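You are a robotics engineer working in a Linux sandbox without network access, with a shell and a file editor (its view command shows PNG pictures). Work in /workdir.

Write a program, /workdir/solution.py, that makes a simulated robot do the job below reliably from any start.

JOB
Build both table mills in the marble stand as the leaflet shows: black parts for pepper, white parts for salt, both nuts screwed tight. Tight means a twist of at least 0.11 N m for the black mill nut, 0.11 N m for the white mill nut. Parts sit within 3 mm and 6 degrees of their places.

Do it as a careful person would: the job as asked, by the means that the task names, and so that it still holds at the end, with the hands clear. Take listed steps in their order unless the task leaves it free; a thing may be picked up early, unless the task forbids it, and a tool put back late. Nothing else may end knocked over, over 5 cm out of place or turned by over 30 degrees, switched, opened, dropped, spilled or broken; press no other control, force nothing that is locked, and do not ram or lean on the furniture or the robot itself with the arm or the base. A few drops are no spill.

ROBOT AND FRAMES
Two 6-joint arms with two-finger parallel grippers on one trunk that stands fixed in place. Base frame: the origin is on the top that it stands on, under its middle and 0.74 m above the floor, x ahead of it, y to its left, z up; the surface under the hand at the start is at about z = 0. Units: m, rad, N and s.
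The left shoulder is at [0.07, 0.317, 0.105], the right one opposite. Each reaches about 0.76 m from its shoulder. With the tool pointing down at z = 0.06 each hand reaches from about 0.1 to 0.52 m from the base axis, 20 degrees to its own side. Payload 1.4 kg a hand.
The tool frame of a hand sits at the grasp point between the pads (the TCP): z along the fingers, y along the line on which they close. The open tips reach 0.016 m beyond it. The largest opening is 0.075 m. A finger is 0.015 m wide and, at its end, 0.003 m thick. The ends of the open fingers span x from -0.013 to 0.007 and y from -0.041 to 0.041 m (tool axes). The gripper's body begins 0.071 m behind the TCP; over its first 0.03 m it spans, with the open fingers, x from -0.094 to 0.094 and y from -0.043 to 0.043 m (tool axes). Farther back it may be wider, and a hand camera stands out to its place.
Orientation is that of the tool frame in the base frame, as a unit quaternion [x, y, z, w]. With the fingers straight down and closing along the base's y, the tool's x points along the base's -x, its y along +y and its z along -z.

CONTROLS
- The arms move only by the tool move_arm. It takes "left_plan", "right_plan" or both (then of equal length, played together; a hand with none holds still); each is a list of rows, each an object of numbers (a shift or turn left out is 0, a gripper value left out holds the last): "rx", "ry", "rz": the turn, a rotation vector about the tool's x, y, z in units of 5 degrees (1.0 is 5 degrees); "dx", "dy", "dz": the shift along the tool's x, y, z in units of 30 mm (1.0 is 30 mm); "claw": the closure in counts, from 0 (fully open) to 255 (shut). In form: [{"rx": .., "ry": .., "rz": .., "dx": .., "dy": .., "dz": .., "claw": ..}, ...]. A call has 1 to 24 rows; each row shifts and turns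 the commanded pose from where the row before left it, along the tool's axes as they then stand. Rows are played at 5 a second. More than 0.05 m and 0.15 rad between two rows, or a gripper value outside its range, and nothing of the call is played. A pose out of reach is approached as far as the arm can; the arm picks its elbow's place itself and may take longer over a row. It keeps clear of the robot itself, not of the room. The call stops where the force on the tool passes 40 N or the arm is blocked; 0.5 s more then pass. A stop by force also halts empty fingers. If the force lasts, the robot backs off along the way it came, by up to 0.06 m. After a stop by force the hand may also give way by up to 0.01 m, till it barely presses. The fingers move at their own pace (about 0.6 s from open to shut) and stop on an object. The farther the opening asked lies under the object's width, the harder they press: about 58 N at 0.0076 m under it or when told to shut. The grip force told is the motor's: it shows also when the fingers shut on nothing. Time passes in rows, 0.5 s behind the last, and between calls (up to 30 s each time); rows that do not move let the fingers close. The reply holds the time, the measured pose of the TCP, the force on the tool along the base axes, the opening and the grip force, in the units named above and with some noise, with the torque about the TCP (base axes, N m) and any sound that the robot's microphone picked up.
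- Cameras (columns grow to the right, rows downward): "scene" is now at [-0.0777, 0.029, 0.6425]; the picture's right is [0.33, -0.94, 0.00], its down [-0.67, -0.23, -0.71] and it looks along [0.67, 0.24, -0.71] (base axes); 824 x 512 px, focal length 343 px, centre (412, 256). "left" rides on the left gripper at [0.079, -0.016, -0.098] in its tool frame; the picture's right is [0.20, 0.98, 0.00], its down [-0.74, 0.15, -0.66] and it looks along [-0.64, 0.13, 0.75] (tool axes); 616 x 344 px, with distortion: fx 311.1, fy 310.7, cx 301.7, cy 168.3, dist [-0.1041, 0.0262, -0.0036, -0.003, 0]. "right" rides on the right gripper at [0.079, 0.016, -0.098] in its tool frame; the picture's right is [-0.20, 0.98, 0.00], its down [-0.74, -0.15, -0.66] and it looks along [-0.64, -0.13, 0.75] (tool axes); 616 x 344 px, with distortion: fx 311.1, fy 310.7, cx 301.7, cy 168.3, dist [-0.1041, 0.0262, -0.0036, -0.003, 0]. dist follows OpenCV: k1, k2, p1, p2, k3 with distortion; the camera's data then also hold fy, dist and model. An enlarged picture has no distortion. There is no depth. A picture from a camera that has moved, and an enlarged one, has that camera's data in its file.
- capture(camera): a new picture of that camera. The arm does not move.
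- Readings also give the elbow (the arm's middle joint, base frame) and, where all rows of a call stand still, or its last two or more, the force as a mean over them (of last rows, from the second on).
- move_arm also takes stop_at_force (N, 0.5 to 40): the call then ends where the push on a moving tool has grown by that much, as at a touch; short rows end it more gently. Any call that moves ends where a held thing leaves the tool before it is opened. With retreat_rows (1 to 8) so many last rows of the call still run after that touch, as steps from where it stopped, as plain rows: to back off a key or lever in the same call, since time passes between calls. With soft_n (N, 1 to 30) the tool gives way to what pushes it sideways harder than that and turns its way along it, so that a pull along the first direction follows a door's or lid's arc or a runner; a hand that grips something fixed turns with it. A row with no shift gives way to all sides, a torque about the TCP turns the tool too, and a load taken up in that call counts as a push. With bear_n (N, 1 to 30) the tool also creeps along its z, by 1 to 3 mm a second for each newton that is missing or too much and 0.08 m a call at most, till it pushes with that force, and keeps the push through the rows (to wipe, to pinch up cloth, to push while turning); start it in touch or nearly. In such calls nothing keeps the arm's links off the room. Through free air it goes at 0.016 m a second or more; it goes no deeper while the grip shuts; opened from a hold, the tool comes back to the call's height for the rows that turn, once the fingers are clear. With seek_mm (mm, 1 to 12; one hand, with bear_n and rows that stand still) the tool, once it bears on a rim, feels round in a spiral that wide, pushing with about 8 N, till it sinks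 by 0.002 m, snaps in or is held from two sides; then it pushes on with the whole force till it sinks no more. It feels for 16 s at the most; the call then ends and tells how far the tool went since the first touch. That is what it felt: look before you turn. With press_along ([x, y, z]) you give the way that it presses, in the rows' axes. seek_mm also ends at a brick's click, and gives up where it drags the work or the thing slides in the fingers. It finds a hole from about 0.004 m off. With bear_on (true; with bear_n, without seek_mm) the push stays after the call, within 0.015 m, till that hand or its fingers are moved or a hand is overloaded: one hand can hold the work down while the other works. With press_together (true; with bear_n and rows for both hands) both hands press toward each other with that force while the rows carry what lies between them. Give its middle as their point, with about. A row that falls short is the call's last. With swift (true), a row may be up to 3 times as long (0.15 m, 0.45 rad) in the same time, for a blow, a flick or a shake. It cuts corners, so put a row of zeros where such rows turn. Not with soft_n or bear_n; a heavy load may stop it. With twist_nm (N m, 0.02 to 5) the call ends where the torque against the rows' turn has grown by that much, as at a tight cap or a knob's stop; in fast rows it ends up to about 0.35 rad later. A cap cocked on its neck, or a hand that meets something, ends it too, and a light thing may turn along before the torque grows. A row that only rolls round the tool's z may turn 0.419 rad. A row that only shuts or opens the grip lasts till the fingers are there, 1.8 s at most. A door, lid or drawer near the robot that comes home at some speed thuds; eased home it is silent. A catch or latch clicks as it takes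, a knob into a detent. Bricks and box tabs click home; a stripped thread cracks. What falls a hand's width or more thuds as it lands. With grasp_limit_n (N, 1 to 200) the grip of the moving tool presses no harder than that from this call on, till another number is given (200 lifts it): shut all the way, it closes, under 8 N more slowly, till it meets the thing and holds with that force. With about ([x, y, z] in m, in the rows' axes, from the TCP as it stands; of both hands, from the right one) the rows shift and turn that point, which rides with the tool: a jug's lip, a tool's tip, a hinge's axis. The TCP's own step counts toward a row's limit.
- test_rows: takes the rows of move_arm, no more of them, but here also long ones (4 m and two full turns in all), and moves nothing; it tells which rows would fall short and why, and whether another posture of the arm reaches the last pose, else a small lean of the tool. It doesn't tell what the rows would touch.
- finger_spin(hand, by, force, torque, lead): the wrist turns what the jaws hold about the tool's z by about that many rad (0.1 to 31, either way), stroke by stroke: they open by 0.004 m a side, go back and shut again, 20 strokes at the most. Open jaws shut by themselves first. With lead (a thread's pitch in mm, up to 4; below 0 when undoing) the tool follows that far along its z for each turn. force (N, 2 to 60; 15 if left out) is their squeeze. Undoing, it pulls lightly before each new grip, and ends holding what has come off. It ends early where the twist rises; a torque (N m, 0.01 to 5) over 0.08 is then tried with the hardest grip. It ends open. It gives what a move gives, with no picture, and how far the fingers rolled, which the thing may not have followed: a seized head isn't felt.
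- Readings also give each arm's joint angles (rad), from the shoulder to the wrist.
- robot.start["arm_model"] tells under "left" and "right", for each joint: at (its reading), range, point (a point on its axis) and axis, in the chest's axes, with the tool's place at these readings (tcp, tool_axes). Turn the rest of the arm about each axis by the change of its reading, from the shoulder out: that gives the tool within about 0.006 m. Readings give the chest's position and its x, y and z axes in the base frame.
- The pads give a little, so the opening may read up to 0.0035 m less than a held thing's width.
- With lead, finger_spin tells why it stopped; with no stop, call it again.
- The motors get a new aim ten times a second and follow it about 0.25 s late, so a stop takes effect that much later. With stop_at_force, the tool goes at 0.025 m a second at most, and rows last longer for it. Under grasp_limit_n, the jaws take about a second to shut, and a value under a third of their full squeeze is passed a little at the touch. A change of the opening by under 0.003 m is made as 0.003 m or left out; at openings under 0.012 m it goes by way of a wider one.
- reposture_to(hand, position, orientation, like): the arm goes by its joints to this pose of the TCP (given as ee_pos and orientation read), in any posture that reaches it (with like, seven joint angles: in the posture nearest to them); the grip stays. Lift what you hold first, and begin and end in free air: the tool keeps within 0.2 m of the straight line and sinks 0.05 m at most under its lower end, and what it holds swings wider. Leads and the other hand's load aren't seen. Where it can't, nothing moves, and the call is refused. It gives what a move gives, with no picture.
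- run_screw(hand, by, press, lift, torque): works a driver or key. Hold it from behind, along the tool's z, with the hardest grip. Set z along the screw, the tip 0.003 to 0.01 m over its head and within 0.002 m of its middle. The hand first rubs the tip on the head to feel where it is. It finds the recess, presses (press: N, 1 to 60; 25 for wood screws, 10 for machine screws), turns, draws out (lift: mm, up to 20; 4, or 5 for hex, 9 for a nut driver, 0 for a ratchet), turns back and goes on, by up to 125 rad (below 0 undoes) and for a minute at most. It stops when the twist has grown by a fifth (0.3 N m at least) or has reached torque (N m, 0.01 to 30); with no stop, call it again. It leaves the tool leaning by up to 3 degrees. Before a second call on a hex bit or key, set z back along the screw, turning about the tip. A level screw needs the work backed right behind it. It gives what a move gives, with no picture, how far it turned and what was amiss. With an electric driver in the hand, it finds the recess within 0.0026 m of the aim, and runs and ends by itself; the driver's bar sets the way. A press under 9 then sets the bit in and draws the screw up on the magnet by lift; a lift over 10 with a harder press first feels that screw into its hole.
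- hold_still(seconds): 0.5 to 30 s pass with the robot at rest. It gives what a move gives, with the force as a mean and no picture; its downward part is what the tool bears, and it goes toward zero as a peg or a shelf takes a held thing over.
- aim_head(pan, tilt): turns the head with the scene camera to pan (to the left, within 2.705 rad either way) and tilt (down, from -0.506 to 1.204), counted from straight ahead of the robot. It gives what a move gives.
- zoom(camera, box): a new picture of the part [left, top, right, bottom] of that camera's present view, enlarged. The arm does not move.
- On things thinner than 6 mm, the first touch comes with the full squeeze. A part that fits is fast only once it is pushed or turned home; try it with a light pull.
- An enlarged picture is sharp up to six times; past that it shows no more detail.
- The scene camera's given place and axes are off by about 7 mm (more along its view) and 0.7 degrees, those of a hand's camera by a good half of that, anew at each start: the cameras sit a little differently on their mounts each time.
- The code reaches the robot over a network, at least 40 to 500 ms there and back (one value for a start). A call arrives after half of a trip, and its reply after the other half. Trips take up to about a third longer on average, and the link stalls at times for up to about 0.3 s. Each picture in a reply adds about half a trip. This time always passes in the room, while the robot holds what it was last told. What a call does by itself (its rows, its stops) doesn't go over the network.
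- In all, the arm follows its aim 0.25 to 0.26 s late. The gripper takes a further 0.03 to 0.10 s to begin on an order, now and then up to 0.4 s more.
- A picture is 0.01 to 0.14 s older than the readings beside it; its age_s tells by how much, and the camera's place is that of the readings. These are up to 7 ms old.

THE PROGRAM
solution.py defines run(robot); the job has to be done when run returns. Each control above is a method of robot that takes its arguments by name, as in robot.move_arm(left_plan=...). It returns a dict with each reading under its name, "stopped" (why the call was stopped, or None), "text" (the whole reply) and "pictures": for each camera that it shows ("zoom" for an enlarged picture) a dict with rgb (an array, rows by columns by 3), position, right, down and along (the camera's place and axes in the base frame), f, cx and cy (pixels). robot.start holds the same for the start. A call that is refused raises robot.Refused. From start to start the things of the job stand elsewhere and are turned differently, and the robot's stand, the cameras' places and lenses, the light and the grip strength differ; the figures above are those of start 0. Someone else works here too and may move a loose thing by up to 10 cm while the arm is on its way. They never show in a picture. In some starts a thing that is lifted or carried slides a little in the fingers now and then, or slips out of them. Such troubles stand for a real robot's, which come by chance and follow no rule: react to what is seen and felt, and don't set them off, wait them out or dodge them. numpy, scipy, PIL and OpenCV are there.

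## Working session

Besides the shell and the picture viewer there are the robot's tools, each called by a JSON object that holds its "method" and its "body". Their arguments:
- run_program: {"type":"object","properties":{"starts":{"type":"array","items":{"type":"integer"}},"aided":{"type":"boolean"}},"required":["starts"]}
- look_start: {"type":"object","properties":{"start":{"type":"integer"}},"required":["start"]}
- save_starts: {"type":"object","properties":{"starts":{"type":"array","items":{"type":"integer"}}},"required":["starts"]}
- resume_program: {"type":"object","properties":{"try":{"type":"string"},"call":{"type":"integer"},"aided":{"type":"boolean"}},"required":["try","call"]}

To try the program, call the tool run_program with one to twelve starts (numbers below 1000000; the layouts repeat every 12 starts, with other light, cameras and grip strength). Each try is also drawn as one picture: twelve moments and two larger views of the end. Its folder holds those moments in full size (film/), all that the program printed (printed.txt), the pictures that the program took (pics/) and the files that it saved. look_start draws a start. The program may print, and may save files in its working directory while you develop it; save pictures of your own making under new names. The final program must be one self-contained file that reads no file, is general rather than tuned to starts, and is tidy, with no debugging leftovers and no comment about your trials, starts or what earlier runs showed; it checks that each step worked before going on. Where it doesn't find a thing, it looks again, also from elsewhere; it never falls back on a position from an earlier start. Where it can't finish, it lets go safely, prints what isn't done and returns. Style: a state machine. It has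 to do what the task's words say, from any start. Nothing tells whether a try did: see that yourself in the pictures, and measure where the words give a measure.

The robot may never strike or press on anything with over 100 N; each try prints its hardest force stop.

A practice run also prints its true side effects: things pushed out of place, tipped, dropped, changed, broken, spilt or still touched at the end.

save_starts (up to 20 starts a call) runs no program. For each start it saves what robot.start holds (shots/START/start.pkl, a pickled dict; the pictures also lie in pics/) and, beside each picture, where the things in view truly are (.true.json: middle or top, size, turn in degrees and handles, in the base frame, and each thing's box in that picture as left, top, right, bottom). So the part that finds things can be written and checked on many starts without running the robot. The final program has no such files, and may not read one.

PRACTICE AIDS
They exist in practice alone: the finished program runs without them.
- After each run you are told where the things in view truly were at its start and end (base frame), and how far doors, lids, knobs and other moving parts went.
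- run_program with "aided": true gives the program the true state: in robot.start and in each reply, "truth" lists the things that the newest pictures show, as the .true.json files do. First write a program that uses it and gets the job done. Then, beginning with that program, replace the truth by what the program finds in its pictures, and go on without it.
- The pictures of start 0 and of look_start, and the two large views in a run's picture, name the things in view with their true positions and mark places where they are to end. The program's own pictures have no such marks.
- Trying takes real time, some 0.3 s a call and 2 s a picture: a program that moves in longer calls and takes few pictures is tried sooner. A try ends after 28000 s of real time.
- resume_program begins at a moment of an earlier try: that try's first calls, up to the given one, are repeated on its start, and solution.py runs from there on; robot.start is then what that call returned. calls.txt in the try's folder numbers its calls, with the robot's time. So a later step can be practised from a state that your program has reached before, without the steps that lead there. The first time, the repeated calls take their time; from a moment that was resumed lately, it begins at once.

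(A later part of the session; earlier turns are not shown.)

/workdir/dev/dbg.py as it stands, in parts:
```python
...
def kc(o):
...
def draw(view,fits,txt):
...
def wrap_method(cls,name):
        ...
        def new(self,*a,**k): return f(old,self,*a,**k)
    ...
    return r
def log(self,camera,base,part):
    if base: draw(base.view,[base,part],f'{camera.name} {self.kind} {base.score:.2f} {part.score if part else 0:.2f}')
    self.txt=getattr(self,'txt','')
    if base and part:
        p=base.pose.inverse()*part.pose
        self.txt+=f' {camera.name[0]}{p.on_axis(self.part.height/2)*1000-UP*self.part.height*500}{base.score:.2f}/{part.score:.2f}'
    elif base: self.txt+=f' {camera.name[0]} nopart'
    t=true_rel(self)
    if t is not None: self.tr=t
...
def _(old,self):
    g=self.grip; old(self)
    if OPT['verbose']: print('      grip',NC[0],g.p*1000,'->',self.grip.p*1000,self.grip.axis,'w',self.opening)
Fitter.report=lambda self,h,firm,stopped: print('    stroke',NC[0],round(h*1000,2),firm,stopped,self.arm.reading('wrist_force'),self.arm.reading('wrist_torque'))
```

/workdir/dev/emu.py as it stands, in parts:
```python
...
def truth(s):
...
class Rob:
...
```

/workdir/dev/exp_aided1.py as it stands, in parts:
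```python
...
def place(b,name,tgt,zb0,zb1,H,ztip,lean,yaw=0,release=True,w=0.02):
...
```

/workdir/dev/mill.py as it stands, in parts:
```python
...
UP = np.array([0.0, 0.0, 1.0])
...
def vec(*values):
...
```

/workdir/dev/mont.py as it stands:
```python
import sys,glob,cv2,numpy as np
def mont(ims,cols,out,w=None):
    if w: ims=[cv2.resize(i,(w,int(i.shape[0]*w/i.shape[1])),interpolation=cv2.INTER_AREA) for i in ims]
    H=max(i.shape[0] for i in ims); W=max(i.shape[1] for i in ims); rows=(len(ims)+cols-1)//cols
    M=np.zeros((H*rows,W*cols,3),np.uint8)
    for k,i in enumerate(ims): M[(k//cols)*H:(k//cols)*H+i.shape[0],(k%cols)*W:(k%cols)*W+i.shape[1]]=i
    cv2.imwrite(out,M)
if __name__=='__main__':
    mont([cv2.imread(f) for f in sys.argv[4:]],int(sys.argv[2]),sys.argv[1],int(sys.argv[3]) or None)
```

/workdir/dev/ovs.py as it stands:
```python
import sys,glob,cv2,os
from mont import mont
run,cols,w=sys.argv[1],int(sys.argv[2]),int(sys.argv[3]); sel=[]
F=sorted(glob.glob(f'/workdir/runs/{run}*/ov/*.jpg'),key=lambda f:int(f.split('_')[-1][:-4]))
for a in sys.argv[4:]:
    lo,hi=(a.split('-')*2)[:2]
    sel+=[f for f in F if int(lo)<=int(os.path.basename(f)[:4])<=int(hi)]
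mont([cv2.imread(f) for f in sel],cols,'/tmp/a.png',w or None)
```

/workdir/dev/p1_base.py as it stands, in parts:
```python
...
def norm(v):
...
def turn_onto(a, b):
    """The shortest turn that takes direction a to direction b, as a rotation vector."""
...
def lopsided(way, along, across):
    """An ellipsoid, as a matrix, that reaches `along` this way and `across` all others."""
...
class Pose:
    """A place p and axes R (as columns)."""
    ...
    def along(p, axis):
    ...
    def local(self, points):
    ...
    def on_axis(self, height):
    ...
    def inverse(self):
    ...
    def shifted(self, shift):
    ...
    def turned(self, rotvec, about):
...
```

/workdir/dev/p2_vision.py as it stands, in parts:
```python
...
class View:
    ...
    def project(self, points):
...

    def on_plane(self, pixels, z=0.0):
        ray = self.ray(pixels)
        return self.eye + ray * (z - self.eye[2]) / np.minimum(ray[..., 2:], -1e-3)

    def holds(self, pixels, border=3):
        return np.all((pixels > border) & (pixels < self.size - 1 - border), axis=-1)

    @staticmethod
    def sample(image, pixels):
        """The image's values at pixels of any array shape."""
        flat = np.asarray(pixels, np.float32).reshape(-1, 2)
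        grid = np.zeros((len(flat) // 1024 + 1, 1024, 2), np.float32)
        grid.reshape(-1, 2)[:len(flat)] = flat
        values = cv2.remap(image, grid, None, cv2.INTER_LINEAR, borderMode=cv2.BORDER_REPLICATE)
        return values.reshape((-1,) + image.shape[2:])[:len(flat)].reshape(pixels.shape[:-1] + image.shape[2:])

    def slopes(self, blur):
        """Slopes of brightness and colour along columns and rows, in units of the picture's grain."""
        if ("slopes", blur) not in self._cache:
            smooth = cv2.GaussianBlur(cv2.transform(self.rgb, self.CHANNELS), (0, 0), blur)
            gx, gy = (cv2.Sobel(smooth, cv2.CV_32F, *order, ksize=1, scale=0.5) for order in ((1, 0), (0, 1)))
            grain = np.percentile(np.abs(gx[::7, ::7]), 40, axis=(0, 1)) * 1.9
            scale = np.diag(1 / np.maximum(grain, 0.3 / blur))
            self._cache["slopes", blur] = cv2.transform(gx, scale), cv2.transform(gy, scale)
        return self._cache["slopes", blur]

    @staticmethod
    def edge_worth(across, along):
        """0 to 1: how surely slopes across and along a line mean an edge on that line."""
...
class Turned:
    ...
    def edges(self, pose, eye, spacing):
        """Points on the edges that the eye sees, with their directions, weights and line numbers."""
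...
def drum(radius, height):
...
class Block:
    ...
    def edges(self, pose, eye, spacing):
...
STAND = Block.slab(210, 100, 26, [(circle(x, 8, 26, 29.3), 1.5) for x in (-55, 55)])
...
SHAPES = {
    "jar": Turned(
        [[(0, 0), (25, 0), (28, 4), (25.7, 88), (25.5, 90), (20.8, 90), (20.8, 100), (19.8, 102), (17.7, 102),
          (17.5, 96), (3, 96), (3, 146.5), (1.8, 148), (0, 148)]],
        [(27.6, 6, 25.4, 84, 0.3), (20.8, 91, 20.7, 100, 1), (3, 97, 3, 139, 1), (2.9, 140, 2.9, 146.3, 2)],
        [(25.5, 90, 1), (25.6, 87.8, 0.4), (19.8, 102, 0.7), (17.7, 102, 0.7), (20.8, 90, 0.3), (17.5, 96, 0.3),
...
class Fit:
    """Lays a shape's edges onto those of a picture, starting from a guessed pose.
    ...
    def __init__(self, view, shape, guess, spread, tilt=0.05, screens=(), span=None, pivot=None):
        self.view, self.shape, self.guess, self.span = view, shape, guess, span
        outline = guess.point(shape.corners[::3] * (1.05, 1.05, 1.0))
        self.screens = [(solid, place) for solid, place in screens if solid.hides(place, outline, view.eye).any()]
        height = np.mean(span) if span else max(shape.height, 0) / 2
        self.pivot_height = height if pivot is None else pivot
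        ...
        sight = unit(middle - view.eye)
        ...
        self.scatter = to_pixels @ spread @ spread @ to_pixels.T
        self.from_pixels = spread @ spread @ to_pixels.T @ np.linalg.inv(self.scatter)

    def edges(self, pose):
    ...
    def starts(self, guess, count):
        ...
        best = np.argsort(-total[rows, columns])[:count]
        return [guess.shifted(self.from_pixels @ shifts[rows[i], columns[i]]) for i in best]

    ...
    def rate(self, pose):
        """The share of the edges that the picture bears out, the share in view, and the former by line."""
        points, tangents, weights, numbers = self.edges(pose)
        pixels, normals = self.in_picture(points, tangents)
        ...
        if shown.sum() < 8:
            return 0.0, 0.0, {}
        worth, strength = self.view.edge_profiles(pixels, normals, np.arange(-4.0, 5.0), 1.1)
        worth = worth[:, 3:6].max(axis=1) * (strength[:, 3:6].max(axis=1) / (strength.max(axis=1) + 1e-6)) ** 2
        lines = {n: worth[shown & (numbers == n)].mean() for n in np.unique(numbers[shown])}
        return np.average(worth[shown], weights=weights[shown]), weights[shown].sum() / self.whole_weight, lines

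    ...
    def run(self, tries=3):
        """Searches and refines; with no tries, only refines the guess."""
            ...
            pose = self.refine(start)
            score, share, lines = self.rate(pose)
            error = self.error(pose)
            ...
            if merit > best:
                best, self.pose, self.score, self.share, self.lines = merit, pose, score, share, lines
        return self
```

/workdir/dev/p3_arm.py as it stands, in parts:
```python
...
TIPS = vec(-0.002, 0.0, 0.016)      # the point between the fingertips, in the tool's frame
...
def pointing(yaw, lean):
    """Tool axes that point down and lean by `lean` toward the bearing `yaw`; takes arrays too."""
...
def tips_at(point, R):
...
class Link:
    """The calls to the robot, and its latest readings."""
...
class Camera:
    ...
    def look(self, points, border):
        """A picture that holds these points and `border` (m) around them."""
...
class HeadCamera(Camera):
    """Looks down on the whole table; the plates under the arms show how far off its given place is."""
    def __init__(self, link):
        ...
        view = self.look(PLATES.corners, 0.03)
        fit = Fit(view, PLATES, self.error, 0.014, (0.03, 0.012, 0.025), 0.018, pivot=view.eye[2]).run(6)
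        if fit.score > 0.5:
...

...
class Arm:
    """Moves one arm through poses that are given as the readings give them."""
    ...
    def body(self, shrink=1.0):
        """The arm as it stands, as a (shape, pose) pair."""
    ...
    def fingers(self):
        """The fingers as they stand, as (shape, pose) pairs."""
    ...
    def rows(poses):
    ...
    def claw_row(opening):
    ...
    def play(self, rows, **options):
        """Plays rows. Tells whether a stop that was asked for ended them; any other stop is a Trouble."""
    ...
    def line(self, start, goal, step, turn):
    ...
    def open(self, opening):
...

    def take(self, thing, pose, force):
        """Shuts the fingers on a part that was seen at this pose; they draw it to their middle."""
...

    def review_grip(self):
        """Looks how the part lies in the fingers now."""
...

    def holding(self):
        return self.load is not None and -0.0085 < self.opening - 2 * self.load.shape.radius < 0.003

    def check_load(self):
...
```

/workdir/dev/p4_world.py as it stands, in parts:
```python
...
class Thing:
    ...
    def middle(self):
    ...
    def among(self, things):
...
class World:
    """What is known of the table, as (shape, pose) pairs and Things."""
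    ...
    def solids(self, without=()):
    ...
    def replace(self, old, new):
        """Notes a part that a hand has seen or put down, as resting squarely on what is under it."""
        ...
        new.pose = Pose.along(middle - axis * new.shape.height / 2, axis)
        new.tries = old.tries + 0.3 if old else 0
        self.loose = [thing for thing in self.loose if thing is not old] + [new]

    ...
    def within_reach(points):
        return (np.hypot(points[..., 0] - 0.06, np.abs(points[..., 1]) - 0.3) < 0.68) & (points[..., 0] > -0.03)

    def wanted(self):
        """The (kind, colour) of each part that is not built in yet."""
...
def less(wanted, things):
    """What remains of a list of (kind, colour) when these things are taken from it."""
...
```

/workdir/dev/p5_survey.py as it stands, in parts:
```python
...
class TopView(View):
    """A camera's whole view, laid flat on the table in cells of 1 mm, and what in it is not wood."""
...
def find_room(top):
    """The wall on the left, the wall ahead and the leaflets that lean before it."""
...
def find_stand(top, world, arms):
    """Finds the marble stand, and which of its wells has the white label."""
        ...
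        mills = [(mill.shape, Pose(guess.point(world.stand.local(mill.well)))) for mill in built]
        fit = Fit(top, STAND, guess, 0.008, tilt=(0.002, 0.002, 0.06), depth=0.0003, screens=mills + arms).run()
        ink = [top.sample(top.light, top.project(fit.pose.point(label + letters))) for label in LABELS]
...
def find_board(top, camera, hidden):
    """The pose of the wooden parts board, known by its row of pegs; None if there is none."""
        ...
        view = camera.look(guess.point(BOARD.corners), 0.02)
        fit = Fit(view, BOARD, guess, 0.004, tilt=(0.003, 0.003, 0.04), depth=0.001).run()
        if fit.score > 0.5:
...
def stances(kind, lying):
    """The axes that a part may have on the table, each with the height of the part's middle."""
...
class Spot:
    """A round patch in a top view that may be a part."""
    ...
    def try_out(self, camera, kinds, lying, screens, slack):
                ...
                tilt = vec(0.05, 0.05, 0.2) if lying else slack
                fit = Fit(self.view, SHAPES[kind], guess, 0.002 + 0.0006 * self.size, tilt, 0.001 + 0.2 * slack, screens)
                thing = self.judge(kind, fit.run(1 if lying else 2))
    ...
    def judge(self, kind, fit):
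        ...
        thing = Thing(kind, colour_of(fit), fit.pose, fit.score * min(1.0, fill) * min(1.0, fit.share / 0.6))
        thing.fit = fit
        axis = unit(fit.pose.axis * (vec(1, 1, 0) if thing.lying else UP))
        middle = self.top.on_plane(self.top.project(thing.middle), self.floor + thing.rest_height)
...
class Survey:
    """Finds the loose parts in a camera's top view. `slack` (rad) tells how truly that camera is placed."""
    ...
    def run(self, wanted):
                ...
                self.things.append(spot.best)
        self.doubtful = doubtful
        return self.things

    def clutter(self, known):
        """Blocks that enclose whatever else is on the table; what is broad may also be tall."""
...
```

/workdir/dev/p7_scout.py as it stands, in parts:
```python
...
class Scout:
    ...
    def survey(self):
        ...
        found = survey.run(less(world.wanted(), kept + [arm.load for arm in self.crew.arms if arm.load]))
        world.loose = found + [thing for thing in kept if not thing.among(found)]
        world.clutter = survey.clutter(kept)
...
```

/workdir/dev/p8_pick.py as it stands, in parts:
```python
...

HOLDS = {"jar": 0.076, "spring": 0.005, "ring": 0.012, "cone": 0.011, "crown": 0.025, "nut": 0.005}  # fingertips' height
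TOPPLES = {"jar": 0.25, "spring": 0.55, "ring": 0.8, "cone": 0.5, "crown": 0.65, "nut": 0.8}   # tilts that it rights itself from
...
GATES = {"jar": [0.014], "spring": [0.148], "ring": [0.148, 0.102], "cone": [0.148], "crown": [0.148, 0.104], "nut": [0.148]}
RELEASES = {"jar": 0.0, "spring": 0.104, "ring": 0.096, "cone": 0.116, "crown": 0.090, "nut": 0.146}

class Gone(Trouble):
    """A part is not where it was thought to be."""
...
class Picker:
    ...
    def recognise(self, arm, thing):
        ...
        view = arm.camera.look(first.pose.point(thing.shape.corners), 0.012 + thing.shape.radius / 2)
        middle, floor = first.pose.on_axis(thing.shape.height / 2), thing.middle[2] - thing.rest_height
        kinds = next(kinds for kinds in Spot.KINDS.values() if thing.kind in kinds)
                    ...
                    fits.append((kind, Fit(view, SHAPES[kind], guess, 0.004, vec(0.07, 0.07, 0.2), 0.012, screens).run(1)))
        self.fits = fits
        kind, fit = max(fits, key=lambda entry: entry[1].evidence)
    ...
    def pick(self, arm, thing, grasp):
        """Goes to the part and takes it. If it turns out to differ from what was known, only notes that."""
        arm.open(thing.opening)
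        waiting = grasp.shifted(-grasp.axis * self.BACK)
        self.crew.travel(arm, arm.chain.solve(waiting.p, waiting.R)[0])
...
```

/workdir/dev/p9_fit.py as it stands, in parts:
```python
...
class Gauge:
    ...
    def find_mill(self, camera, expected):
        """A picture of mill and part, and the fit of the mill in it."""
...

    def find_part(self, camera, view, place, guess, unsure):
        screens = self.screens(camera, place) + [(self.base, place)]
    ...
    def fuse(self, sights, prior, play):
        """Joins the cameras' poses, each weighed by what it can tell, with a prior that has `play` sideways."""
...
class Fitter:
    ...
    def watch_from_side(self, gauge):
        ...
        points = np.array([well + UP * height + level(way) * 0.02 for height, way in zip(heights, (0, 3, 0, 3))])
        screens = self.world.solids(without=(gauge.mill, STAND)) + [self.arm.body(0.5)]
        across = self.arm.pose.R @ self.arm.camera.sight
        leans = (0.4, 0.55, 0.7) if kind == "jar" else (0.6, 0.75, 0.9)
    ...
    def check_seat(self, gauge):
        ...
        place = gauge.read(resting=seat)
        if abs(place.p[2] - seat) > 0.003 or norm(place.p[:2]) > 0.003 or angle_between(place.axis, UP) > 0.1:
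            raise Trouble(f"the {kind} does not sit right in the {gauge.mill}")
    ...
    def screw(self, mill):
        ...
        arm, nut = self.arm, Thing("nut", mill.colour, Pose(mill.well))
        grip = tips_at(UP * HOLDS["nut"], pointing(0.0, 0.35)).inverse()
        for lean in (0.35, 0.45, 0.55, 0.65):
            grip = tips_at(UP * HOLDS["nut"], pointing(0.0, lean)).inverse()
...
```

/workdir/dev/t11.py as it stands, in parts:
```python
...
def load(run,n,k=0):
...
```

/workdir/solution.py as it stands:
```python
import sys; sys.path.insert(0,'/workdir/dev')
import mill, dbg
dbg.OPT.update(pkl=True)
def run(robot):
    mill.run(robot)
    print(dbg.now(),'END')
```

```bash
cd /workdir/dev; cat > ed.py <<'EOF'
def sub(f,a,b,n=1):
    f='/workdir/dev/'+f; s=open(f).read(); assert s.count(a)>=1,(f,a); open(f,'w').write(s.replace(a,b) if n==0 else s.replace(a,b,n))
def between(f,a,b,new):
    f='/workdir/dev/'+f; s=open(f).read(); i=s.index(a); j=s.index(b,i) if b else len(s); open(f,'w').write(s[:i]+new+s[j:])
EOF
python - <<'EOF'
from ed import *
sub('p2_vision.py','''        self.from_pixels = spread @ spread @ to_pixels.T @ np.linalg.inv(self.scatter)
''','')
sub('p2_vision.py','''guess.shifted(self.from_pixels @ shifts[rows[i], columns[i]])''','''guess.shifted(shifts[rows[i], columns[i]] @ self.view.axes[:2] / self.scale)''')
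sub('p2_vision.py','''        """The share of the edges that the picture bears out, the share in view, and the former by line."""
        points, tangents, weights, numbers = self.edges(pose)''','''        """The share of the edges that the picture bears out, and the share that is in view."""
        points, tangents, weights, _ = self.edges(pose)''')
sub('p2_vision.py','return 0.0, 0.0, {}','return 0.0, 0.0')
sub('p2_vision.py','''        lines = {n: worth[shown & (numbers == n)].mean() for n in np.unique(numbers[shown])}
''','')
sub('p2_vision.py','/ self.whole_weight, lines','/ self.whole_weight')
sub('p2_vision.py','score, share, lines = self.rate(pose)','score, share = self.rate(pose)')
sub('p2_vision.py','best, self.pose, self.score, self.share, self.lines = merit, pose, score, share, lines','best, self.pose, self.score, self.share = merit, pose, score, share')
sub('p3_arm.py','0.014, (0.03, 0.012, 0.025), 0.018, pivot','0.015, vec(0.03, 0.012, 0.025), pivot')
between('p3_arm.py','    def review_grip(self):','    def holding','''    def find_load(self, view, screens=()):
        """Fits the held part, which may have slid or turned between the fingers but cannot have moved through them."""
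        shape, across = self.load.shape, self.pose.R[:, 1]
        guess = self.pose * self.centred(self.grip, shape)
        near, wide = (Fit(view, shape, guess, lopsided(across, 0.0008, slide), lopsided(across, turn, 0.015), self.fingers() + list(screens))
                      for slide, turn in ((0.0015, 0.03), (0.005, 0.15)))
        fit = wide if near.run().score < 0.7 and wide.run().evidence > near.evidence + 0.1 else near
        if fit.score > 0.42:
            self.grip = self.pose.inverse() * fit.pose
            return fit
        return None

    def review_grip(self):
        return self.find_load(self.camera.look((self.pose * self.grip).point(self.load.shape.corners), 0.008))

''')
between('p3_arm.py','    def take(self','    def find_load','''    @staticmethod
    def centred(grip, shape):
        """A part's pose in the tool's frame, drawn to the middle between the fingers."""
        held = grip.on_axis(np.clip(grip.local(TIPS)[2], 0, shape.height))
        return grip.turned(turn_onto(grip.axis, grip.axis * vec(1, 0, 1)), held).shifted(vec(0, -held[1], 0))

    def take(self, thing, pose, force):
        """Shuts the fingers on a part that was seen at this pose."""
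        grip = self.centred(self.pose.inverse() * pose, thing.shape)
        self.play([self.claw_row(0.0)], grasp_limit_n=force)
        self.load, self.grip = thing, grip
        self.check_load()

''')
sub('p5_survey.py','0.008, tilt=(0.002, 0.002, 0.06), depth=0.0003, screens=mills + arms)','vec(0.008, 0.008, 0.0003), vec(0.002, 0.002, 0.06), mills + arms)')
sub('p5_survey.py','0.004, tilt=(0.003, 0.003, 0.04), depth=0.001)','vec(0.004, 0.004, 0.001), vec(0.003, 0.003, 0.04))')
sub('p5_survey.py','''                fit = Fit(self.view, SHAPES[kind], guess, 0.002 + 0.0006 * self.size, tilt, 0.001 + 0.2 * slack, screens)''','''                spread = lopsided(guess.p - self.view.eye, 0.001 + 0.2 * slack, 0.002 + 0.0006 * self.size)
                fit = Fit(self.view, SHAPES[kind], guess, spread, tilt, screens)''')
sub('p5_survey.py','''        thing.fit = fit
''','')
sub('p5_survey.py','''        self.doubtful = doubtful
''','')
sub('p4_world.py','''        return (np.hypot(points[..., 0] - 0.06, np.abs(points[..., 1]) - 0.3) < 0.68) & (points[..., 0] > -0.03)''','''        return (np.hypot(points[..., 0] - 0.06, np.abs(points[..., 1]) - 0.3) < 0.68) & (points[..., 0] > -0.03) & (norm(points[..., :2]) > 0.085)''')
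sub('p7_scout.py','''        world.loose = found + [thing for thing in kept if not thing.among(found)]''','''        same = {new: old for new in found for old in world.loose if old.tries and norm(new.middle - old.middle) < 0.012}
        world.loose = [same.get(thing, thing) for thing in found] + [thing for thing in kept if not thing.among(found)]''')
sub('p8_pick.py','"spring": 0.005, "ring": 0.012','"spring": 0.009, "ring": 0.012')
sub('p8_pick.py','"spring": 0.104, "ring": 0.096','"spring": 0.099, "ring": 0.096')
between('p8_pick.py','        middle, floor = first.pose','        self.fits = fits','''        middle = first.pose.on_axis(thing.shape.height / 2)
        kinds = next(kinds for kinds in Spot.KINDS.values() if thing.kind in kinds)
        fits = [(thing.kind, Fit(view, thing.shape, first.pose, 0.003, 0.04, screens).run())]
        large, spread = thing.shape.radius > 0.02, lopsided(middle - view.eye, 0.008, 0.004)
        for lying in (False, True):
            if fits[0][1].score > (0.65 if large else 0.8) and lying and not thing.lying:
                break
            for kind in [thing.kind] if lying or large else kinds:
                for axis, height in stances(kind, lying):
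                    point = view.on_plane(view.project(middle), middle[2] - thing.rest_height + height)
                    guess = Pose.along(point - axis * SHAPES[kind].height / 2, axis)
                    fits.append((kind, Fit(view, SHAPES[kind], guess, spread, vec(0.07, 0.07, 0.2), screens).run(1)))
''')
sub('p8_pick.py','''        arm.open(thing.opening)
        waiting''','''        thing.tries += 0.3
        arm.open(thing.opening)
        waiting''')
sub('p4_world.py','new.tries = old.tries + 0.3 if old else 0','new.tries = old.tries if old else 0')
between('p9_fit.py','    def find_part(self','    def log(','''    def find_part(self, camera, base, guess, sights):
        """Fits the part in the mill's picture; near the line on which another camera saw it, if one did."""
        view, screens = base.view, self.screens(camera, base.pose) + [(self.base, base.pose)]
        spread, tilt = (0.008, 0.1) if self.kind == "jar" else (0.003, 0.04)
        for pose, eye, _ in sights[:1]:
            guess, spread, tilt = pose, lopsided(base.pose.R @ (pose.p - eye), 0.004, 0.001), 0.04
        fit = Fit(view, self.part, base.pose * guess, spread, tilt, screens).run()
        return fit if fit.score > 0.42 else None

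    def read(self, resting=None):
        """The part's pose: of the held part, or of one that should be `resting` at this height."""
        arm, sights = self.arm, []
        expected = self.expected if resting is None else lambda: Pose(UP * resting)
        for camera in self.cameras:
            holder = camera is arm.camera and resting is None
            if holder and self.kind == "jar":
                arm.review_grip()
                continue
            base = self.find_mill(camera, expected)
            part = base and (arm.find_load(base.view, [(self.base, base.pose)]) if holder else self.find_part(camera, base, expected(), sights))
            if part:
                sights.append((base.pose.inverse() * part.pose, base.pose.local(base.view.eye), min(base.score, part.score)))
            self.log(camera, base, part)
        if not sights:
            raise Gone(f"the {self.kind} is not seen at the {self.mill}")
        pose = self.fuse(sights, expected(), 0.004 if resting is None else 0.0005 if self.kind == "nut" else 0.0015)
        if resting is None:
            held = arm.pose * arm.grip
            self.frame = Pose.along(held.p, self.frame.R @ (expected().axis + UP - pose.axis))
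            self.frame = self.frame.shifted(held.on_axis(self.key) - self.frame.point(pose.on_axis(self.key)))
        return pose

''')
sub('p9_fit.py','''        screens = self.world.solids(without=(gauge.mill, STAND)) + [self.arm.body(0.5)]''','''        screens = self.world.solids(without=(gauge.mill, STAND)) + [self.arm.body(0.5)]
        screens += [(drum(18, 160), Pose(mill.well)) for mill in self.world.mills if mill.parts and mill is not gauge.mill]''')
sub('p9_fit.py','''        grip = tips_at(UP * HOLDS["nut"], pointing(0.0, 0.35)).inverse()
''','')
sub('p9_fit.py','''        if abs(place.p[2] - seat) > 0.003 or norm(place.p[:2]) > 0.003''','''        if abs(place.p[2] - seat) > 0.003 or norm(place.p[:2]) > 0.004''')
sub('dbg.py','''    g=self.grip; old(self)
    if OPT['verbose']: print('      grip',NC[0],g.p*1000,'->',self.grip.p*1000,self.grip.axis,'w',self.opening)''','''    g=self.grip; f=old(self)
    if f: draw(f.view,[f],f'grip {f.score:.2f}')
    if OPT['verbose']: print('      grip',NC[0],g.p*1000,'->',self.grip.p*1000,self.grip.axis,'w',self.opening,f and round(f.score,2))
    return f''')
EOF
cat >> dbg.py <<'EOF'
# ---- snapshots for resume
@wrap_method(Job,'choose')
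def _(old,self):
    L=self.crew.link; r,L.robot=L.robot,None; rd=L.readings; L.readings={k:v for k,v in rd.items() if k not in('pictures','arm_model')}
    g=self.scout.last_glance
    if g: g[0]._cache={}
    os.makedirs('snap',exist_ok=True)
    if OPT.get('snap'): pickle.dump(self,open(f'snap/{NC[0]}.pkl','wb'))
    L.robot=r; L.readings=rd
    return old(self)
def resume(robot,run,n,state='choose'):
    import glob
    job=pickle.load(open(glob.glob(f'/workdir/runs/{run}*/snap/{n}.pkl')[0],'rb')); job.crew.link.robot=robot; NC[0]=n; LINK[0]=job.crew.link
    job.wake=getattr(job,state); job.run()
EOF
sh build.sh; cat > t8.py <<'EOF'
from emu import *
import sys
from dbg import kc
for s in map(int,sys.argv[1:]):
    t0=time.time(); r=Rob(s); L=Link(r); h=HeadCamera(L); w=World(); top=TopView(h,3)
    arms=[Arm(L,'left',1),Arm(L,'right',-1)]; B=[a.body(.85) for a in arms]
    w.room=find_room(top); find_stand(top,w,B)
    sv=Survey(h,top,w,B,.01,lambda t:True)
    w.board=find_board(top,h,sv.hidden)
    T=sv.run(w.wanted()); w.clutter=sv.clutter([])
    st=[o for o in truth(s) if 'marble' in o['name']][0]
    print(s,'stand',(w.stand.p[:2]-st['centre'][:2])*1000,'board',w.board and w.board.p,round(time.time()-t0,1),'lack',less(w.wanted(),T))
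    tr=[o for o in truth(s) if kc(o)]; txt=[]
    for t in T:
        o=min(tr,key=lambda o:norm(t.middle-o['centre'])); d=norm(t.middle-o['centre'])*1000
        ok=kc(o)==(t.kind,t.colour) and d<15 and abs(np.degrees(np.arccos(t.pose.axis[2]))-o['tilt'])<20
        txt.append(f"{t.kind[:2]}{t.colour[0]}{t.score:.2f}"+('' if ok else f'<<BAD {t.middle} {t.pose.axis} {d:.0f}>>'))
    print('    ',' '.join(txt))
EOF
cd /tmp && PYTHONPATH=/workdir/dev python /workdir/dev/t8.py 12 13 14 15 16 17 18 19 20 21 22 23
```

```text
Traceback (most recent call last):
  File "/workdir/dev/t8.py", line 1, in <module>
    from emu import *
  File "/workdir/dev/emu.py", line 1, in <module>
    from vt import *
  File "/workdir/dev/vt.py", line 1, in <module>
    from mill import *
  File "/workdir/dev/mill.py", line 8, in <module>
    import cv2
ModuleNotFoundError: No module named 'cv2'
```

```bash
cd /workdir/dev; python t8.py 12 13 14 15 16 17 18 19 20 21 22 23
```

```text
12 stand [3.04 1.93] board [0.25 0.34 0.  ] 12.6 lack []
     crs0.79 jaw0.85 crs0.74 cob0.86 cow0.86 nuw0.94 nub0.86 riw0.95 rib0.94 sps0.79 jab0.71 sps0.67
13 stand [3.21 3.05] board [0.2  0.39 0.  ] 7.4 lack []
     crs0.84 crs0.82 jab0.85 jaw0.89 cow0.86 cob0.77 nuw0.89 nub0.81 riw0.91 rib0.92 sps0.83 sps0.70
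14 stand [1.56 1.14] board [ 0.2   0.39 -0.  ] 16.6 lack [('nut', 'black'), ('spring', 'steel')]
     crs0.81 crs0.82 jaw0.91 nuw0.92 cow0.82 riw0.97 cob0.83 rib0.94 sps0.86 jab0.68
15 stand [1.17 0.56] board [ 0.24  0.34 -0.  ] 5.9 lack []
     crs0.80 crs0.86 jaw0.87 jab0.76 nuw0.92 cob0.89 nub0.83 cow0.94 rib0.95 riw0.79 sps0.83 sps0.75
16 stand [0.36 0.58] board [ 0.25  0.24 -0.  ] 7.3 lack []
     crs0.82 crs0.81 jab0.86 jaw0.86 nub0.83 cob0.86 cow0.86 nuw0.89 rib0.95 riw0.95 sps0.74 sps0.70
17 stand [0.91 0.41] board [ 0.2   0.29 -0.  ] 8.5 lack []
     crs0.81 crs0.80 jaw0.88 jab0.76 nub0.78 nuw0.86 cow0.84 cob0.84 riw0.90 rib0.88 sps0.77 sps0.66
18 stand [ 0.13 -0.11] board [ 0.26  0.18 -0.  ] 7.4 lack []
     crs0.88 jaw0.88 jab0.77 crs0.87 nuw0.88 nub0.86 cow0.92 cob0.90 riw0.97 rib0.98 sps0.76 sps0.70<<BAD [0.49 0.18 0.01] [0.99 0.16 0.  ] 3>>
19 stand [0.51 0.01] board [ 0.2   0.14 -0.  ] 7.9 lack []
     crs0.86 crs0.85 jaw0.88 jab0.76 nub0.80 cob0.88 cow0.79 nuw0.87 riw0.93 rib0.91 sps0.87 sps0.71
20 stand [-0.64 -0.28] board [ 0.21  0.17 -0.  ] 8.6 lack []
     crs0.86 crs0.83 jaw0.91 jab0.79 nuw0.91 cow0.88 nub0.80 cob0.90 riw0.96 rib0.98 sps0.85 sps0.65
21 stand [ 0.12 -0.14] board [ 0.2   0.29 -0.  ] 8.3 lack [('ring', 'white')]
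     crs0.86 crs0.80 jaw0.88 jab0.77 nub0.82 cow0.86 cob0.80 nuw0.93 rib0.91 sps0.78 sps0.77
22 stand [2.62 2.2 ] board [ 0.25  0.34 -0.  ] 5.7 lack []
     crs0.80 crs0.83 jab0.83 jaw0.85 nuw0.87 cob0.89 nub0.83 cow0.87 rib0.90 riw0.95 sps0.81 sps0.77
23 stand [2.46 1.31] board [ 0.25  0.34 -0.  ] 8.8 lack []
     crs0.75 crs0.84 jaw0.87 jab0.77 nub0.85 cow0.85 cob0.87 rib0.98 nuw0.86 sps0.78 sps0.76 riw0.64
```

```bash
cd /workdir; sed -i 's/pkl=True/pkl=True,snap=True/' solution.py
```

```text
(no output)
```

{"method": "run_program", "body": {"starts": [0], "aided": true}}

```text
start 0: the program ran to its end; ended at 3629 s after 2804 calls; force stops 0; side effects: none; picture: runs/015_start0/film.png
truly, at the start (base frame, m): marble mill stand middle [0.369, 0.289, 0.013], turned -86.0 degrees; peppercorn jar middle [0.52, -0.117, 0.074], turned 154.0 degrees; mill spring middle [0.138, 0.457, 0.008], turned 65.0 degrees; black grinding ring middle [0.351, 0.465, 0.012], turned -31.0 degrees; black grinding cone middle [0.281, 0.469, 0.01], turned 119.0 degrees; steel mill crown middle [0.451, 0.103, 0.025], turned 59.0 degrees; rock salt jar middle [0.335, 0.073, 0.074], turned -123.0 degrees; white grinding ring middle [0.574, 0.466, 0.012], turned 4.0 degrees; white grinding cone middle [0.421, 0.439, 0.01], turned -165.0 degrees; steel mill crown middle [0.47, 0.013, 0.025], turned 148.0 degrees; black mill nut middle [0.473, 0.509, 0.009], turned -36.0 degrees; white mill nut middle [0.479, 0.214, 0.009], turned -27.0 degrees; red crossbar middle [0.4, -0.3, 0.021], turned 0.0 degrees; bar rest middle [0.4, -0.255, 0.007], turned 0.0 degrees; funnel bridge middle [0.4, -0.215, 0.018], turned 0.0 degrees; black thumb nut middle [0.465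, -0.43, 0.009], turned -180.0 degrees
truly, at the end (base frame, m): marble mill stand middle [0.369, 0.289, 0.013], turned -86.0 degrees; peppercorn jar middle [0.374, 0.344, 0.086], turned -76.0 degrees; mill spring middle [0.155, 0.39, 0.008], turned 68.0 degrees; black grinding ring middle [0.351, 0.465, 0.012], turned -31.0 degrees; black grinding cone middle [0.281, 0.469, 0.01], turned 119.0 degrees; steel mill crown middle [0.451, 0.103, 0.025], turned 59.0 degrees; rock salt jar middle [0.38, 0.234, 0.086], turned -92.0 degrees; mill spring middle [0.374, 0.344, 0.116], turned -86.0 degrees; white grinding ring middle [0.574, 0.466, 0.012], turned 4.0 degrees; white grinding cone middle [0.421, 0.439, 0.01], turned -165.0 degrees; steel mill crown middle [0.47, 0.013, 0.025], turned 148.0 degrees; black mill nut middle [0.473, 0.509, 0.009], turned -36.0 degrees; white mill nut middle [0.479, 0.214, 0.009], turned -27.0 degrees
694 t3470 cpu452] SEARCH
    stand [371.24 290.64] -86.0 lack [('spring', 'steel')] clutter 11 crs0.83 crs0.81 cob0.87 nuw0.95 nub0.84 cow0.88 riw0.93 rib0.91
[2701 t3481 cpu454] SEARCH
    stand [371.24 290.64] -86.0 lack [('spring', 'steel')] clutter 11 crs0.83 crs0.81 cob0.87 nuw0.95 nub0.84 cow0.88 riw0.93 rib0.91
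[2710 t3496 cpu455] SEARCH
    stand [371.24 290.64] -86.0 lack [('spring', 'steel')] clutter 11 crs0.83 crs0.81 cob0.87 nuw0.95 nub0.84 cow0.88 riw0.93 rib0.91
[2718 t3506 cpu456] SEARCH
    stand [371.24 290.64] -86.0 lack [('spring', 'steel')] clutter 11 crs0.83 crs0.81 cob0.87 nuw0.95 nub0.84 cow0.88 riw0.93 rib0.91
[2725 t3517 cpu457] SEARCH
    stand [371.24 290.64] -86.0 lack [('spring', 'steel')] clutter 11 crs0.83 crs0.81 cob0.87 nuw0.95 nub0.84 cow0.88 riw0.93 rib0.91
[2733 t3526 cpu459] SEARCH
    stand [371.24 290.64] -86.0 lack [('spring', 'steel')] clutter 11 crs0.83 crs0.81 cob0.87 nuw0.95 nub0.84 cow0.88 riw0.93 rib0.91
[2740 t3536 cpu460] SEARCH
    stand [371.24 290.64] -86.0 lack [('spring', 'steel')] clutter 11 crs0.83 crs0.81 cob0.87 nuw0.95 nub0.84 cow0.88 riw0.93 rib0.91
[2747 t3548 cpu461] SEARCH
    stand [371.24 290.64] -86.0 lack [('spring', 'steel')] clutter 11 crs0.83 crs0.81 cob0.87 nuw0.95 nub0.84 cow0.88 riw0.93 rib0.91
[2754 t3560 cpu462] SEARCH
    stand [371.24 290.64] -86.0 lack [('spring', 'steel')] clutter 11 crs0.83 crs0.81 cob0.87 nuw0.95 nub0.84 cow0.88 riw0.93 rib0.91
[2761 t3571 cpu463] SEARCH
    stand [371.24 290.64] -86.0 lack [('spring', 'steel')] clutter 11 crs0.83 crs0.81 cob0.87 nuw0.95 nub0.84 cow0.88 riw0.93 rib0.91
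[2772 t3582 cpu465] SEARCH
    stand [371.24 290.64] -86.0 lack [('spring', 'steel')] clutter 11 crs0.83 crs0.81 cob0.87 nuw0.95 nub0.84 cow0.88 riw0.93 rib0.91
[2779 t3592 cpu466] SEARCH
    stand [371.24 290.64] -86.0 lack [('spring', 'steel')] clutter 11 crs0.83 crs0.81 cob0.87 nuw0.95 nub0.84 cow0.88 riw0.93 rib0.91
[2787 t3603 cpu467] SEARCH
    stand [371.24 290.64] -86.0 lack [('spring', 'steel')] clutter 11 crs0.83 crs0.81 cob0.87 nuw0.95 nub0.84 cow0.88 riw0.93 rib0.91
[2795 t3614 cpu468] SEARCH
    stand [371.24 290.64] -86.0 lack [('spring', 'steel')] clutter 11 crs0.83 crs0.81 cob0.87 nuw0.95 nub0.84 cow0.88 riw0.93 rib0.91
[2804 t3629 cpu470] SEARCH
search: a steel spring is nowhere to be seen
[2804 t3629 cpu470] GIVE_UP
not done: the pepper mill lacks its ring, cone, crown, nut
not done: the salt mill lacks its spring, ring, cone, crown, nut
[2804 t3629 cpu470] END
```

```bash
cd /workdir/runs/015_start0; grep -v '^    stand' printed.txt | head -130 | cut -c1-200
```

```text
[2 t0 cpu0] WAKE
[15 t16 cpu1] SURVEY
[50 t16 cpu15] PICK right black jar [ 526.33 -118.9    74.  ]  lean 0.5
    recog 53 jar+1.0:0.76/0.84 jar+1.0:0.76/0.84 pale 0.36 off [-10.16  -3.27  -9.53]
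      look 55 0.80 [ 30.44  -0.35 117.87]
      look 57 0.79 [32.61  0.03 94.46]
      look 59 0.76 [33.88 -0.04 81.97]
      grip 62 [33.88  0.   81.97] -> [33.9  -0.76 82.01] [-0.48  0.01 -0.88] w 0.0503 0.71
[62 t49 cpu17] DELIVER
      stop 65 stopped in row 15 (right hand): the force on the tool changed by as mu [-0.1 -1.2 -0.6] [ 0.04 -0.01 -0.02]
[67 t60 cpu17] SURVEY
[96 t65 cpu25] PICK left black jar [195.67  15.17  74.  ]  lean 0.5
    recog 99 jar+1.0:0.73/0.81 jar+1.0:0.73/0.81 pale 0.31 off [ 4.06  4.8  -3.9 ]
      look 101 0.72 [ 34.09   2.38 117.3 ]
      look 103 0.73 [34.11 -0.23 93.24]
      look 105 0.73 [34.03 -0.5  83.45]
      grip 108 [34.03  0.   83.45] -> [33.47 -0.37 82.39] [-0.48  0.   -0.88] w 0.0503 0.61
[108 t90 cpu26] DELIVER
      grip 111 [33.47 -0.37 82.39] -> [34.4  -0.67 82.44] [-0.48  0.01 -0.88] w 0.0503 0.69
      115 G [-4.15  1.57 41.52] 2.0 true [-4.14  0.58 41.    3.  ]  r[-4.66 -0.19 41.09]0.89/0.63 s[-3.1   2.58 41.39]0.95/0.42
      grip 117 [34.4  -0.67 82.44] -> [34.6  -0.28 82.5 ] [-0.48  0.   -0.88] w 0.0503 0.68
      119 G [-3.11 -1.05 25.32] 1.6 true [-2.14 -0.42 25.    2.  ]  r[-3.2  -2.77 24.83]0.93/0.69 s[-2.1   0.35 24.48]0.94/0.52
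      grip 121 [34.6  -0.28 82.5 ] -> [34.27 -0.48 82.09] [-0.48  0.   -0.88] w 0.0503 0.68
      123 G [-0.47 -0.38 20.22] 2.2 true [-0.14 -1.42 21.    2.  ]  r[-0.67 -1.79 21.05]0.93/0.67 s[-0.16 -0.09 20.68]0.94/0.55
      grip 125 [34.27 -0.48 82.09] -> [34.76 -0.44 82.11] [-0.48  0.01 -0.88] w 0.0503 0.68
      127 G [ 1.3   0.62 20.81] 1.1 true [ 1.86 -0.42 21.    1.  ]  r[ 1.03 -0.49 21.56]0.94/0.67 s[ 1.36  0.49 21.48]0.94/0.54
      grip 129 [34.76 -0.44 82.11] -> [34.38 -0.51 81.78] [-0.48  0.01 -0.88] w 0.0503 0.69
      131 G [ 0.49  1.02 18.15] 0.8 true [ 0.86  0.58 19.    1.  ]  r[ 0.2  -0.19 19.  ]0.94/0.71 s[ 0.54  0.95 18.8 ]0.93/0.51
      grip 133 [34.38 -0.51 81.78] -> [34.32 -0.27 82.22] [-0.48  0.01 -0.88] w 0.0503 0.67
      135 G [0.67 2.05 1.42] 0.5 true [0.86 0.58 1.   1.  ]  r[0.86 3.89 0.99]0.91/0.72 s[0.46 1.62 1.86]0.92/0.52
      139 G [0.59 0.46 0.82] 0.8 true [ 0.86 -0.42  0.    0.  ]  r[0.83 1.   0.44]0.92/0.74 s[0.68 0.52 0.55]0.91/0.75
the black jar is in the pepper mill
[142 t125 cpu32] PICK left white jar [336.93  74.09  74.  ]  lean 0.55
    recog 145 jar+1.0:0.77/0.85 jar+1.0:0.77/0.84 pale 1.7 off [ 0.44  4.03 -4.44]
      look 147 0.80 [ 38.54   3.02 116.37]
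      look 149 0.79 [36.04 -1.02 91.17]
      look 151 0.80 [38.58 -1.63 80.75]
      grip 154 [38.58  0.   80.76] -> [38.88 -0.18 80.73] [-0.53  0.   -0.85] w 0.05 0.73
[154 t139 cpu33] DELIVER
      grip 157 [38.88 -0.18 80.73] -> [38.94 -0.5  80.67] [-0.53  0.01 -0.85] w 0.05 0.77
      161 G [-3.24  0.51 43.79] 2.2 true [-3.82 -0.69 43.    2.  ]  r[-3.37 -0.94 44.1 ]0.95/0.74 s[-3.15  0.66 43.83]0.72/0.63
      grip 163 [38.94 -0.5  80.67] -> [39.13 -0.57 80.7 ] [-0.53  0.01 -0.85] w 0.05 0.78
      165 G [-0.37  0.44 24.93] 1.7 true [-0.82 -0.69 25.    2.  ]  r[-0.69 -2.09 26.13]0.94/0.75 s[-0.16  0.71 25.48]0.71/0.61
      grip 167 [39.13 -0.57 80.7 ] -> [38.88 -0.65 80.51] [-0.53  0.01 -0.85] w 0.05 0.76
      169 G [ 0.14  0.79 21.17] 0.8 true [ 0.18  0.31 22.    1.  ]  r[-0.13 -1.66 22.43]0.93/0.84 s[ 0.51  1.06 21.91]0.72/0.53
      grip 171 [38.88 -0.65 80.51] -> [39.01 -0.41 80.42] [-0.53  0.01 -0.85] w 0.05 0.75
      173 G [-0.23  0.89 20.55] 0.8 true [-0.82  0.31 21.    1.  ]  r[-0.49 -1.66 21.78]0.93/0.84 s[ 0.12  1.15 21.22]0.70/0.56
      grip 175 [39.01 -0.41 80.42] -> [39.03 -0.56 80.51] [-0.53  0.01 -0.85] w 0.05 0.74
      177 G [-1.63  0.46 -0.51] 1.7 true [-1.82  0.31  0.    1.  ]  r[-1.83 -1.01  0.74]0.85/0.84 s[-1.34  0.59  0.54]0.65/0.52
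      181 G [-1.16  0.29 -0.52] 0.4 true [-0.82 -0.69  0.    0.  ]  r[-1.42 -1.8   0.88]0.84/0.84 s[-0.94  0.37  0.34]0.71/0.80
the white jar is in the salt mill
[184 t168 cpu37] PICK left steel spring [492.76 375.91   8.  ]  lean 0.35
    recog 188 spring+1.0:0.76/0.70 spring+1.0:0.75/0.70 spring-0.0:0.68/0.62 spring+0.0:0.49/0.42 pale 1.3 off [-7.24 -3.55 -4.38]
      look 190 0.69 [-3.16  0.09 61.19]
      look 192 0.59 [ 1.83 -0.03 36.19]
      look 194 0.77 [ 0.47  0.24 22.79]
      look 196 0.71 [ 1.27  0.03 24.97]
      grip 199 [ 1.27  0.   24.97] -> [ 1.17  0.43 25.  ] [-0.38 -0.   -0.93] w 0.0118 0.74
[199 t186 cpu37] DELIVER
      205 G [  0.17  -0.01 180.89] 2.3 true [  0.   1. 180.   5.   0.]  l[  2.81   0.42 179.13]0.68/0.73 r[  0.11   0.04 181.03]0.76/0.57
      208 G [ -3.59  -0.63 158.65] 0.7 true [ -4.  -1. 158.   3.   0.]  l[ -1.32  -0.2  156.93]0.72/0.70 r[ -3.55  -0.61 158.9 ]0.78/0.58
      211 G [ -5.    -1.47 159.78] 0.9 true [ -1.   0. 156.   3.   0.]  l[  2.86   0.05 153.77]0.71/0.71 r[ -4.77  -1.37 160.53]0.77/0.68
      214 G [ -0.33  -0.51 155.04] 0.7 true [  4.   1. 151.   4.   0.]  l[  3.47   0.28 151.89]0.55/0.71 r[ -0.12  -0.47 155.48]0.79/0.65
      stop 215 stopped in row 5 (left hand): the force on the tool changed by as much [-0.6  0.   0.2] [ 0.03 -0.03  0.01]
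      217 G [  4.17   0.   150.91] 4.7 true [  6.   1. 148.   4.   0.]  l[  5.52   0.26 149.95]0.55/0.79 r[  4.18   0.03 150.98]0.79/0.60
      221 G [  4.15   1.42 155.12] 1.3 true [  0.   1. 156.   1.   0.]  l[  4.15   1.42 155.12]0.73/0.82 r nopart
      224 G [ -0.83  -0.52 156.93] 0.3 true [ -4.   0. 157.   0.   0.]  l[  0.86  -0.2  155.88]0.72/0.82 r[ -0.75  -0.52 157.34]0.78/0.50
      227 G [ -0.65  -0.19 153.98] 0.6 true [ -4.   0. 154.   0.   0.]  l[  0.22   0.   153.3 ]0.72/0.76 r[ -0.49  -0.21 154.35]0.78/0.63
      stop 228 stopped in row 7 (left hand): the force on the tool changed by as much [-1.2  0.2 -1. ] [ 0.02 -0.02  0.01]
      230 G [ 10.48   1.81 148.23] 2.6 true [  6.   1. 149.   3.   0.]  l[ 10.98   1.9  147.97]0.72/0.69 r[ 10.47   1.83 148.26]0.78/0.64
      234 G [  1.35   0.38 158.33] 0.3 true [ -2.   0. 158.   1.   0.]  l[  1.93   0.51 157.84]0.71/0.64 r[  1.49   0.37 158.63]0.76/0.59
      237 G [  0.47   0.42 157.27] 0.2 true [ -3.   0. 158.   1.   0.]  l[  1.12   0.57 156.76]0.71/0.74 r[  0.74   0.38 157.88]0.77/0.46
      240 G [  0.18  -0.26 153.42] 0.4 true [ -3.   0. 154.   1.   0.]  l[  1.08  -0.07 152.72]0.71/0.79 r[  0.34  -0.28 153.8 ]0.77/0.62
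      243 G [  0.39   0.15 153.62] 0.3 true [ -3.   0. 154.   1.   0.]  l[  1.38   0.35 152.93]0.72/0.78 r[  0.55   0.16 154.01]0.77/0.59
      stop 244 stopped in row 7 (left hand): the force on the tool changed by as much [-0.7  0.2 -0.3] [ 0.01 -0.04  0.01]
      246 G [  3.46   0.54 148.4 ] 2.6 true [  6.   1. 146.   5.   4.]  l[  6.8    1.16 146.84]0.74/0.80 r[  3.38   0.57 148.91]0.79/0.50
      250 G [  5.85   1.45 160.71] 0.7 true [  7.   2. 158.   3.   0.]  l[  3.9    1.16 161.31]0.66/0.72 r[  6.19   1.36 161.21]0.76/0.62
      253 G [ -1.66  -0.26 153.88] 0.4 true [ -2.   0. 153.   2.   0.]  l[  0.27   0.05 153.13]0.72/0.66 r[ -1.88  -0.15 153.57]0.80/0.64
      256 G [-0.23  0.01 99.52] 0.3 true [ 0.  0. 99.  3.  1.]  l[ 2.14  0.44 98.19]0.73/0.69 r[-0.2   0.13 99.7 ]0.75/0.87
      260 G [ 0.08 -0.11 96.3 ] 0.7 true [ 0.  0. 96.  0.  0.]  l[ 0.35 -0.07 96.18]0.72/0.77 r[ 0.06 -0.06 96.2 ]0.78/0.68
the steel spring is in the pepper mill
[263 t239 cpu42] PICK left steel spring [138.81 457.69   8.  ]  lean 0.35
    recog 266 spring+1.0:0.76/0.72 spring+1.0:0.77/0.71 spring+0.0:0.56/0.48 spring-0.1:0.50/0.42 pale 0.9 off [-4.15 -3.57 -0.76]
      look 268 0.20 [  5.99 -10.14  61.18]
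pick: the steel spring was lost from sight
[268 t246 cpu43] RECOVER
[269 t249 cpu43] SURVEY
[292 t253 cpu49] SEARCH
[300 t274 cpu50] SEARCH
[308 t284 cpu51] SEARCH
[318 t299 cpu53] SEARCH
[328 t310 cpu54] SEARCH
[335 t322 cpu55] SEARCH
[342 t335 cpu56] SEARCH
[349 t346 cpu58] SEARCH
[357 t355 cpu59] SEARCH
[367 t366 cpu60] SEARCH
[376 t380 cpu61] SEARCH
[383 t391 cpu62] SEARCH
[390 t401 cpu64] SEARCH
[397 t411 cpu65] SEARCH
[407 t422 cpu66] SEARCH
[414 t433 cpu67] SEARCH
[421 t446 cpu69] SEARCH
[428 t456 cpu70] SEARCH
[435 t466 cpu71] SEARCH
[445 t481 cpu72] SEARCH
[452 t492 cpu73] SEARCH
[460 t501 cpu75] SEARCH
[467 t511 cpu76] SEARCH
[475 t524 cpu77] SEARCH
[482 t535 cpu78] SEARCH
[489 t546 cpu80] SEARCH
[499 t557 cpu81] SEARCH
[506 t568 cpu82] SEARCH
[515 t578 cpu84] SEARCH
[522 t590 cpu85] SEARCH
[523 t590 cpu85] SEARCH
search: a steel spring is nowhere to be seen
[523 t590 cpu85] RECOVER
[523 t590 cpu85] SURVEY
[546 t590 cpu91] SEARCH
[553 t610 cpu92] SEARCH
[561 t620 cpu94] SEARCH
[571 t635 cpu95] SEARCH
[581 t646 cpu96] SEARCH
[588 t658 cpu97] SEARCH
[596 t669 cpu98] SEARCH
[603 t680 cpu99] SEARCH
[611 t690 cpu101] SEARCH
```

```bash
cd /workdir/dev; cat > crops.py <<'EOF'
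"""crops.py RUN cols half up which(-1=last fit) calls...: crops round the fit, raw and overlay"""
import sys,glob,cv2,os,pickle,numpy as np
from mont import mont
run,cols,half,up,pat=sys.argv[1],int(sys.argv[2]),int(sys.argv[3]),float(sys.argv[4]),sys.argv[5]; sel=[]
F=sorted(glob.glob(f'/workdir/runs/{run}*/ov/*.pkl'),key=lambda f:int(f.split('_')[-1][:-4]))
for a in sys.argv[6:]:
    lo,hi=(a.split('-')*2)[:2]
    sel+=[f for f in F if int(lo)<=int(os.path.basename(f)[:4])<=int(hi)]
ims=[]
for f in sel:
    r=pickle.load(open(f,'rb'))
    if pat not in r['txt']: continue
    P=[p for p in r['poses'] if p][-1]; c=(P[2]+P[3][:,2]*.006-r['eye'])@r['axes'].T; u=(r['centre']+r['f']*c[:2]/c[2]).astype(int)
    im=np.pad(cv2.imread(f[:-4]+'.jpg'),((400,400),(400,400),(0,0)))[u[1]+400-half:u[1]+400+half,u[0]+400-half:u[0]+400+half]
    im=cv2.resize(im,None,fx=up,fy=up,interpolation=cv2.INTER_CUBIC); cv2.putText(im,os.path.basename(f)[:4]+' '+r['txt'],(4,14),0,.45,(255,255,0)); ims.append(im)
mont(ims,cols,'/tmp/a.png')
EOF
python crops.py 015 6 60 2.6 right 205-260
```

```text
(no output)
```

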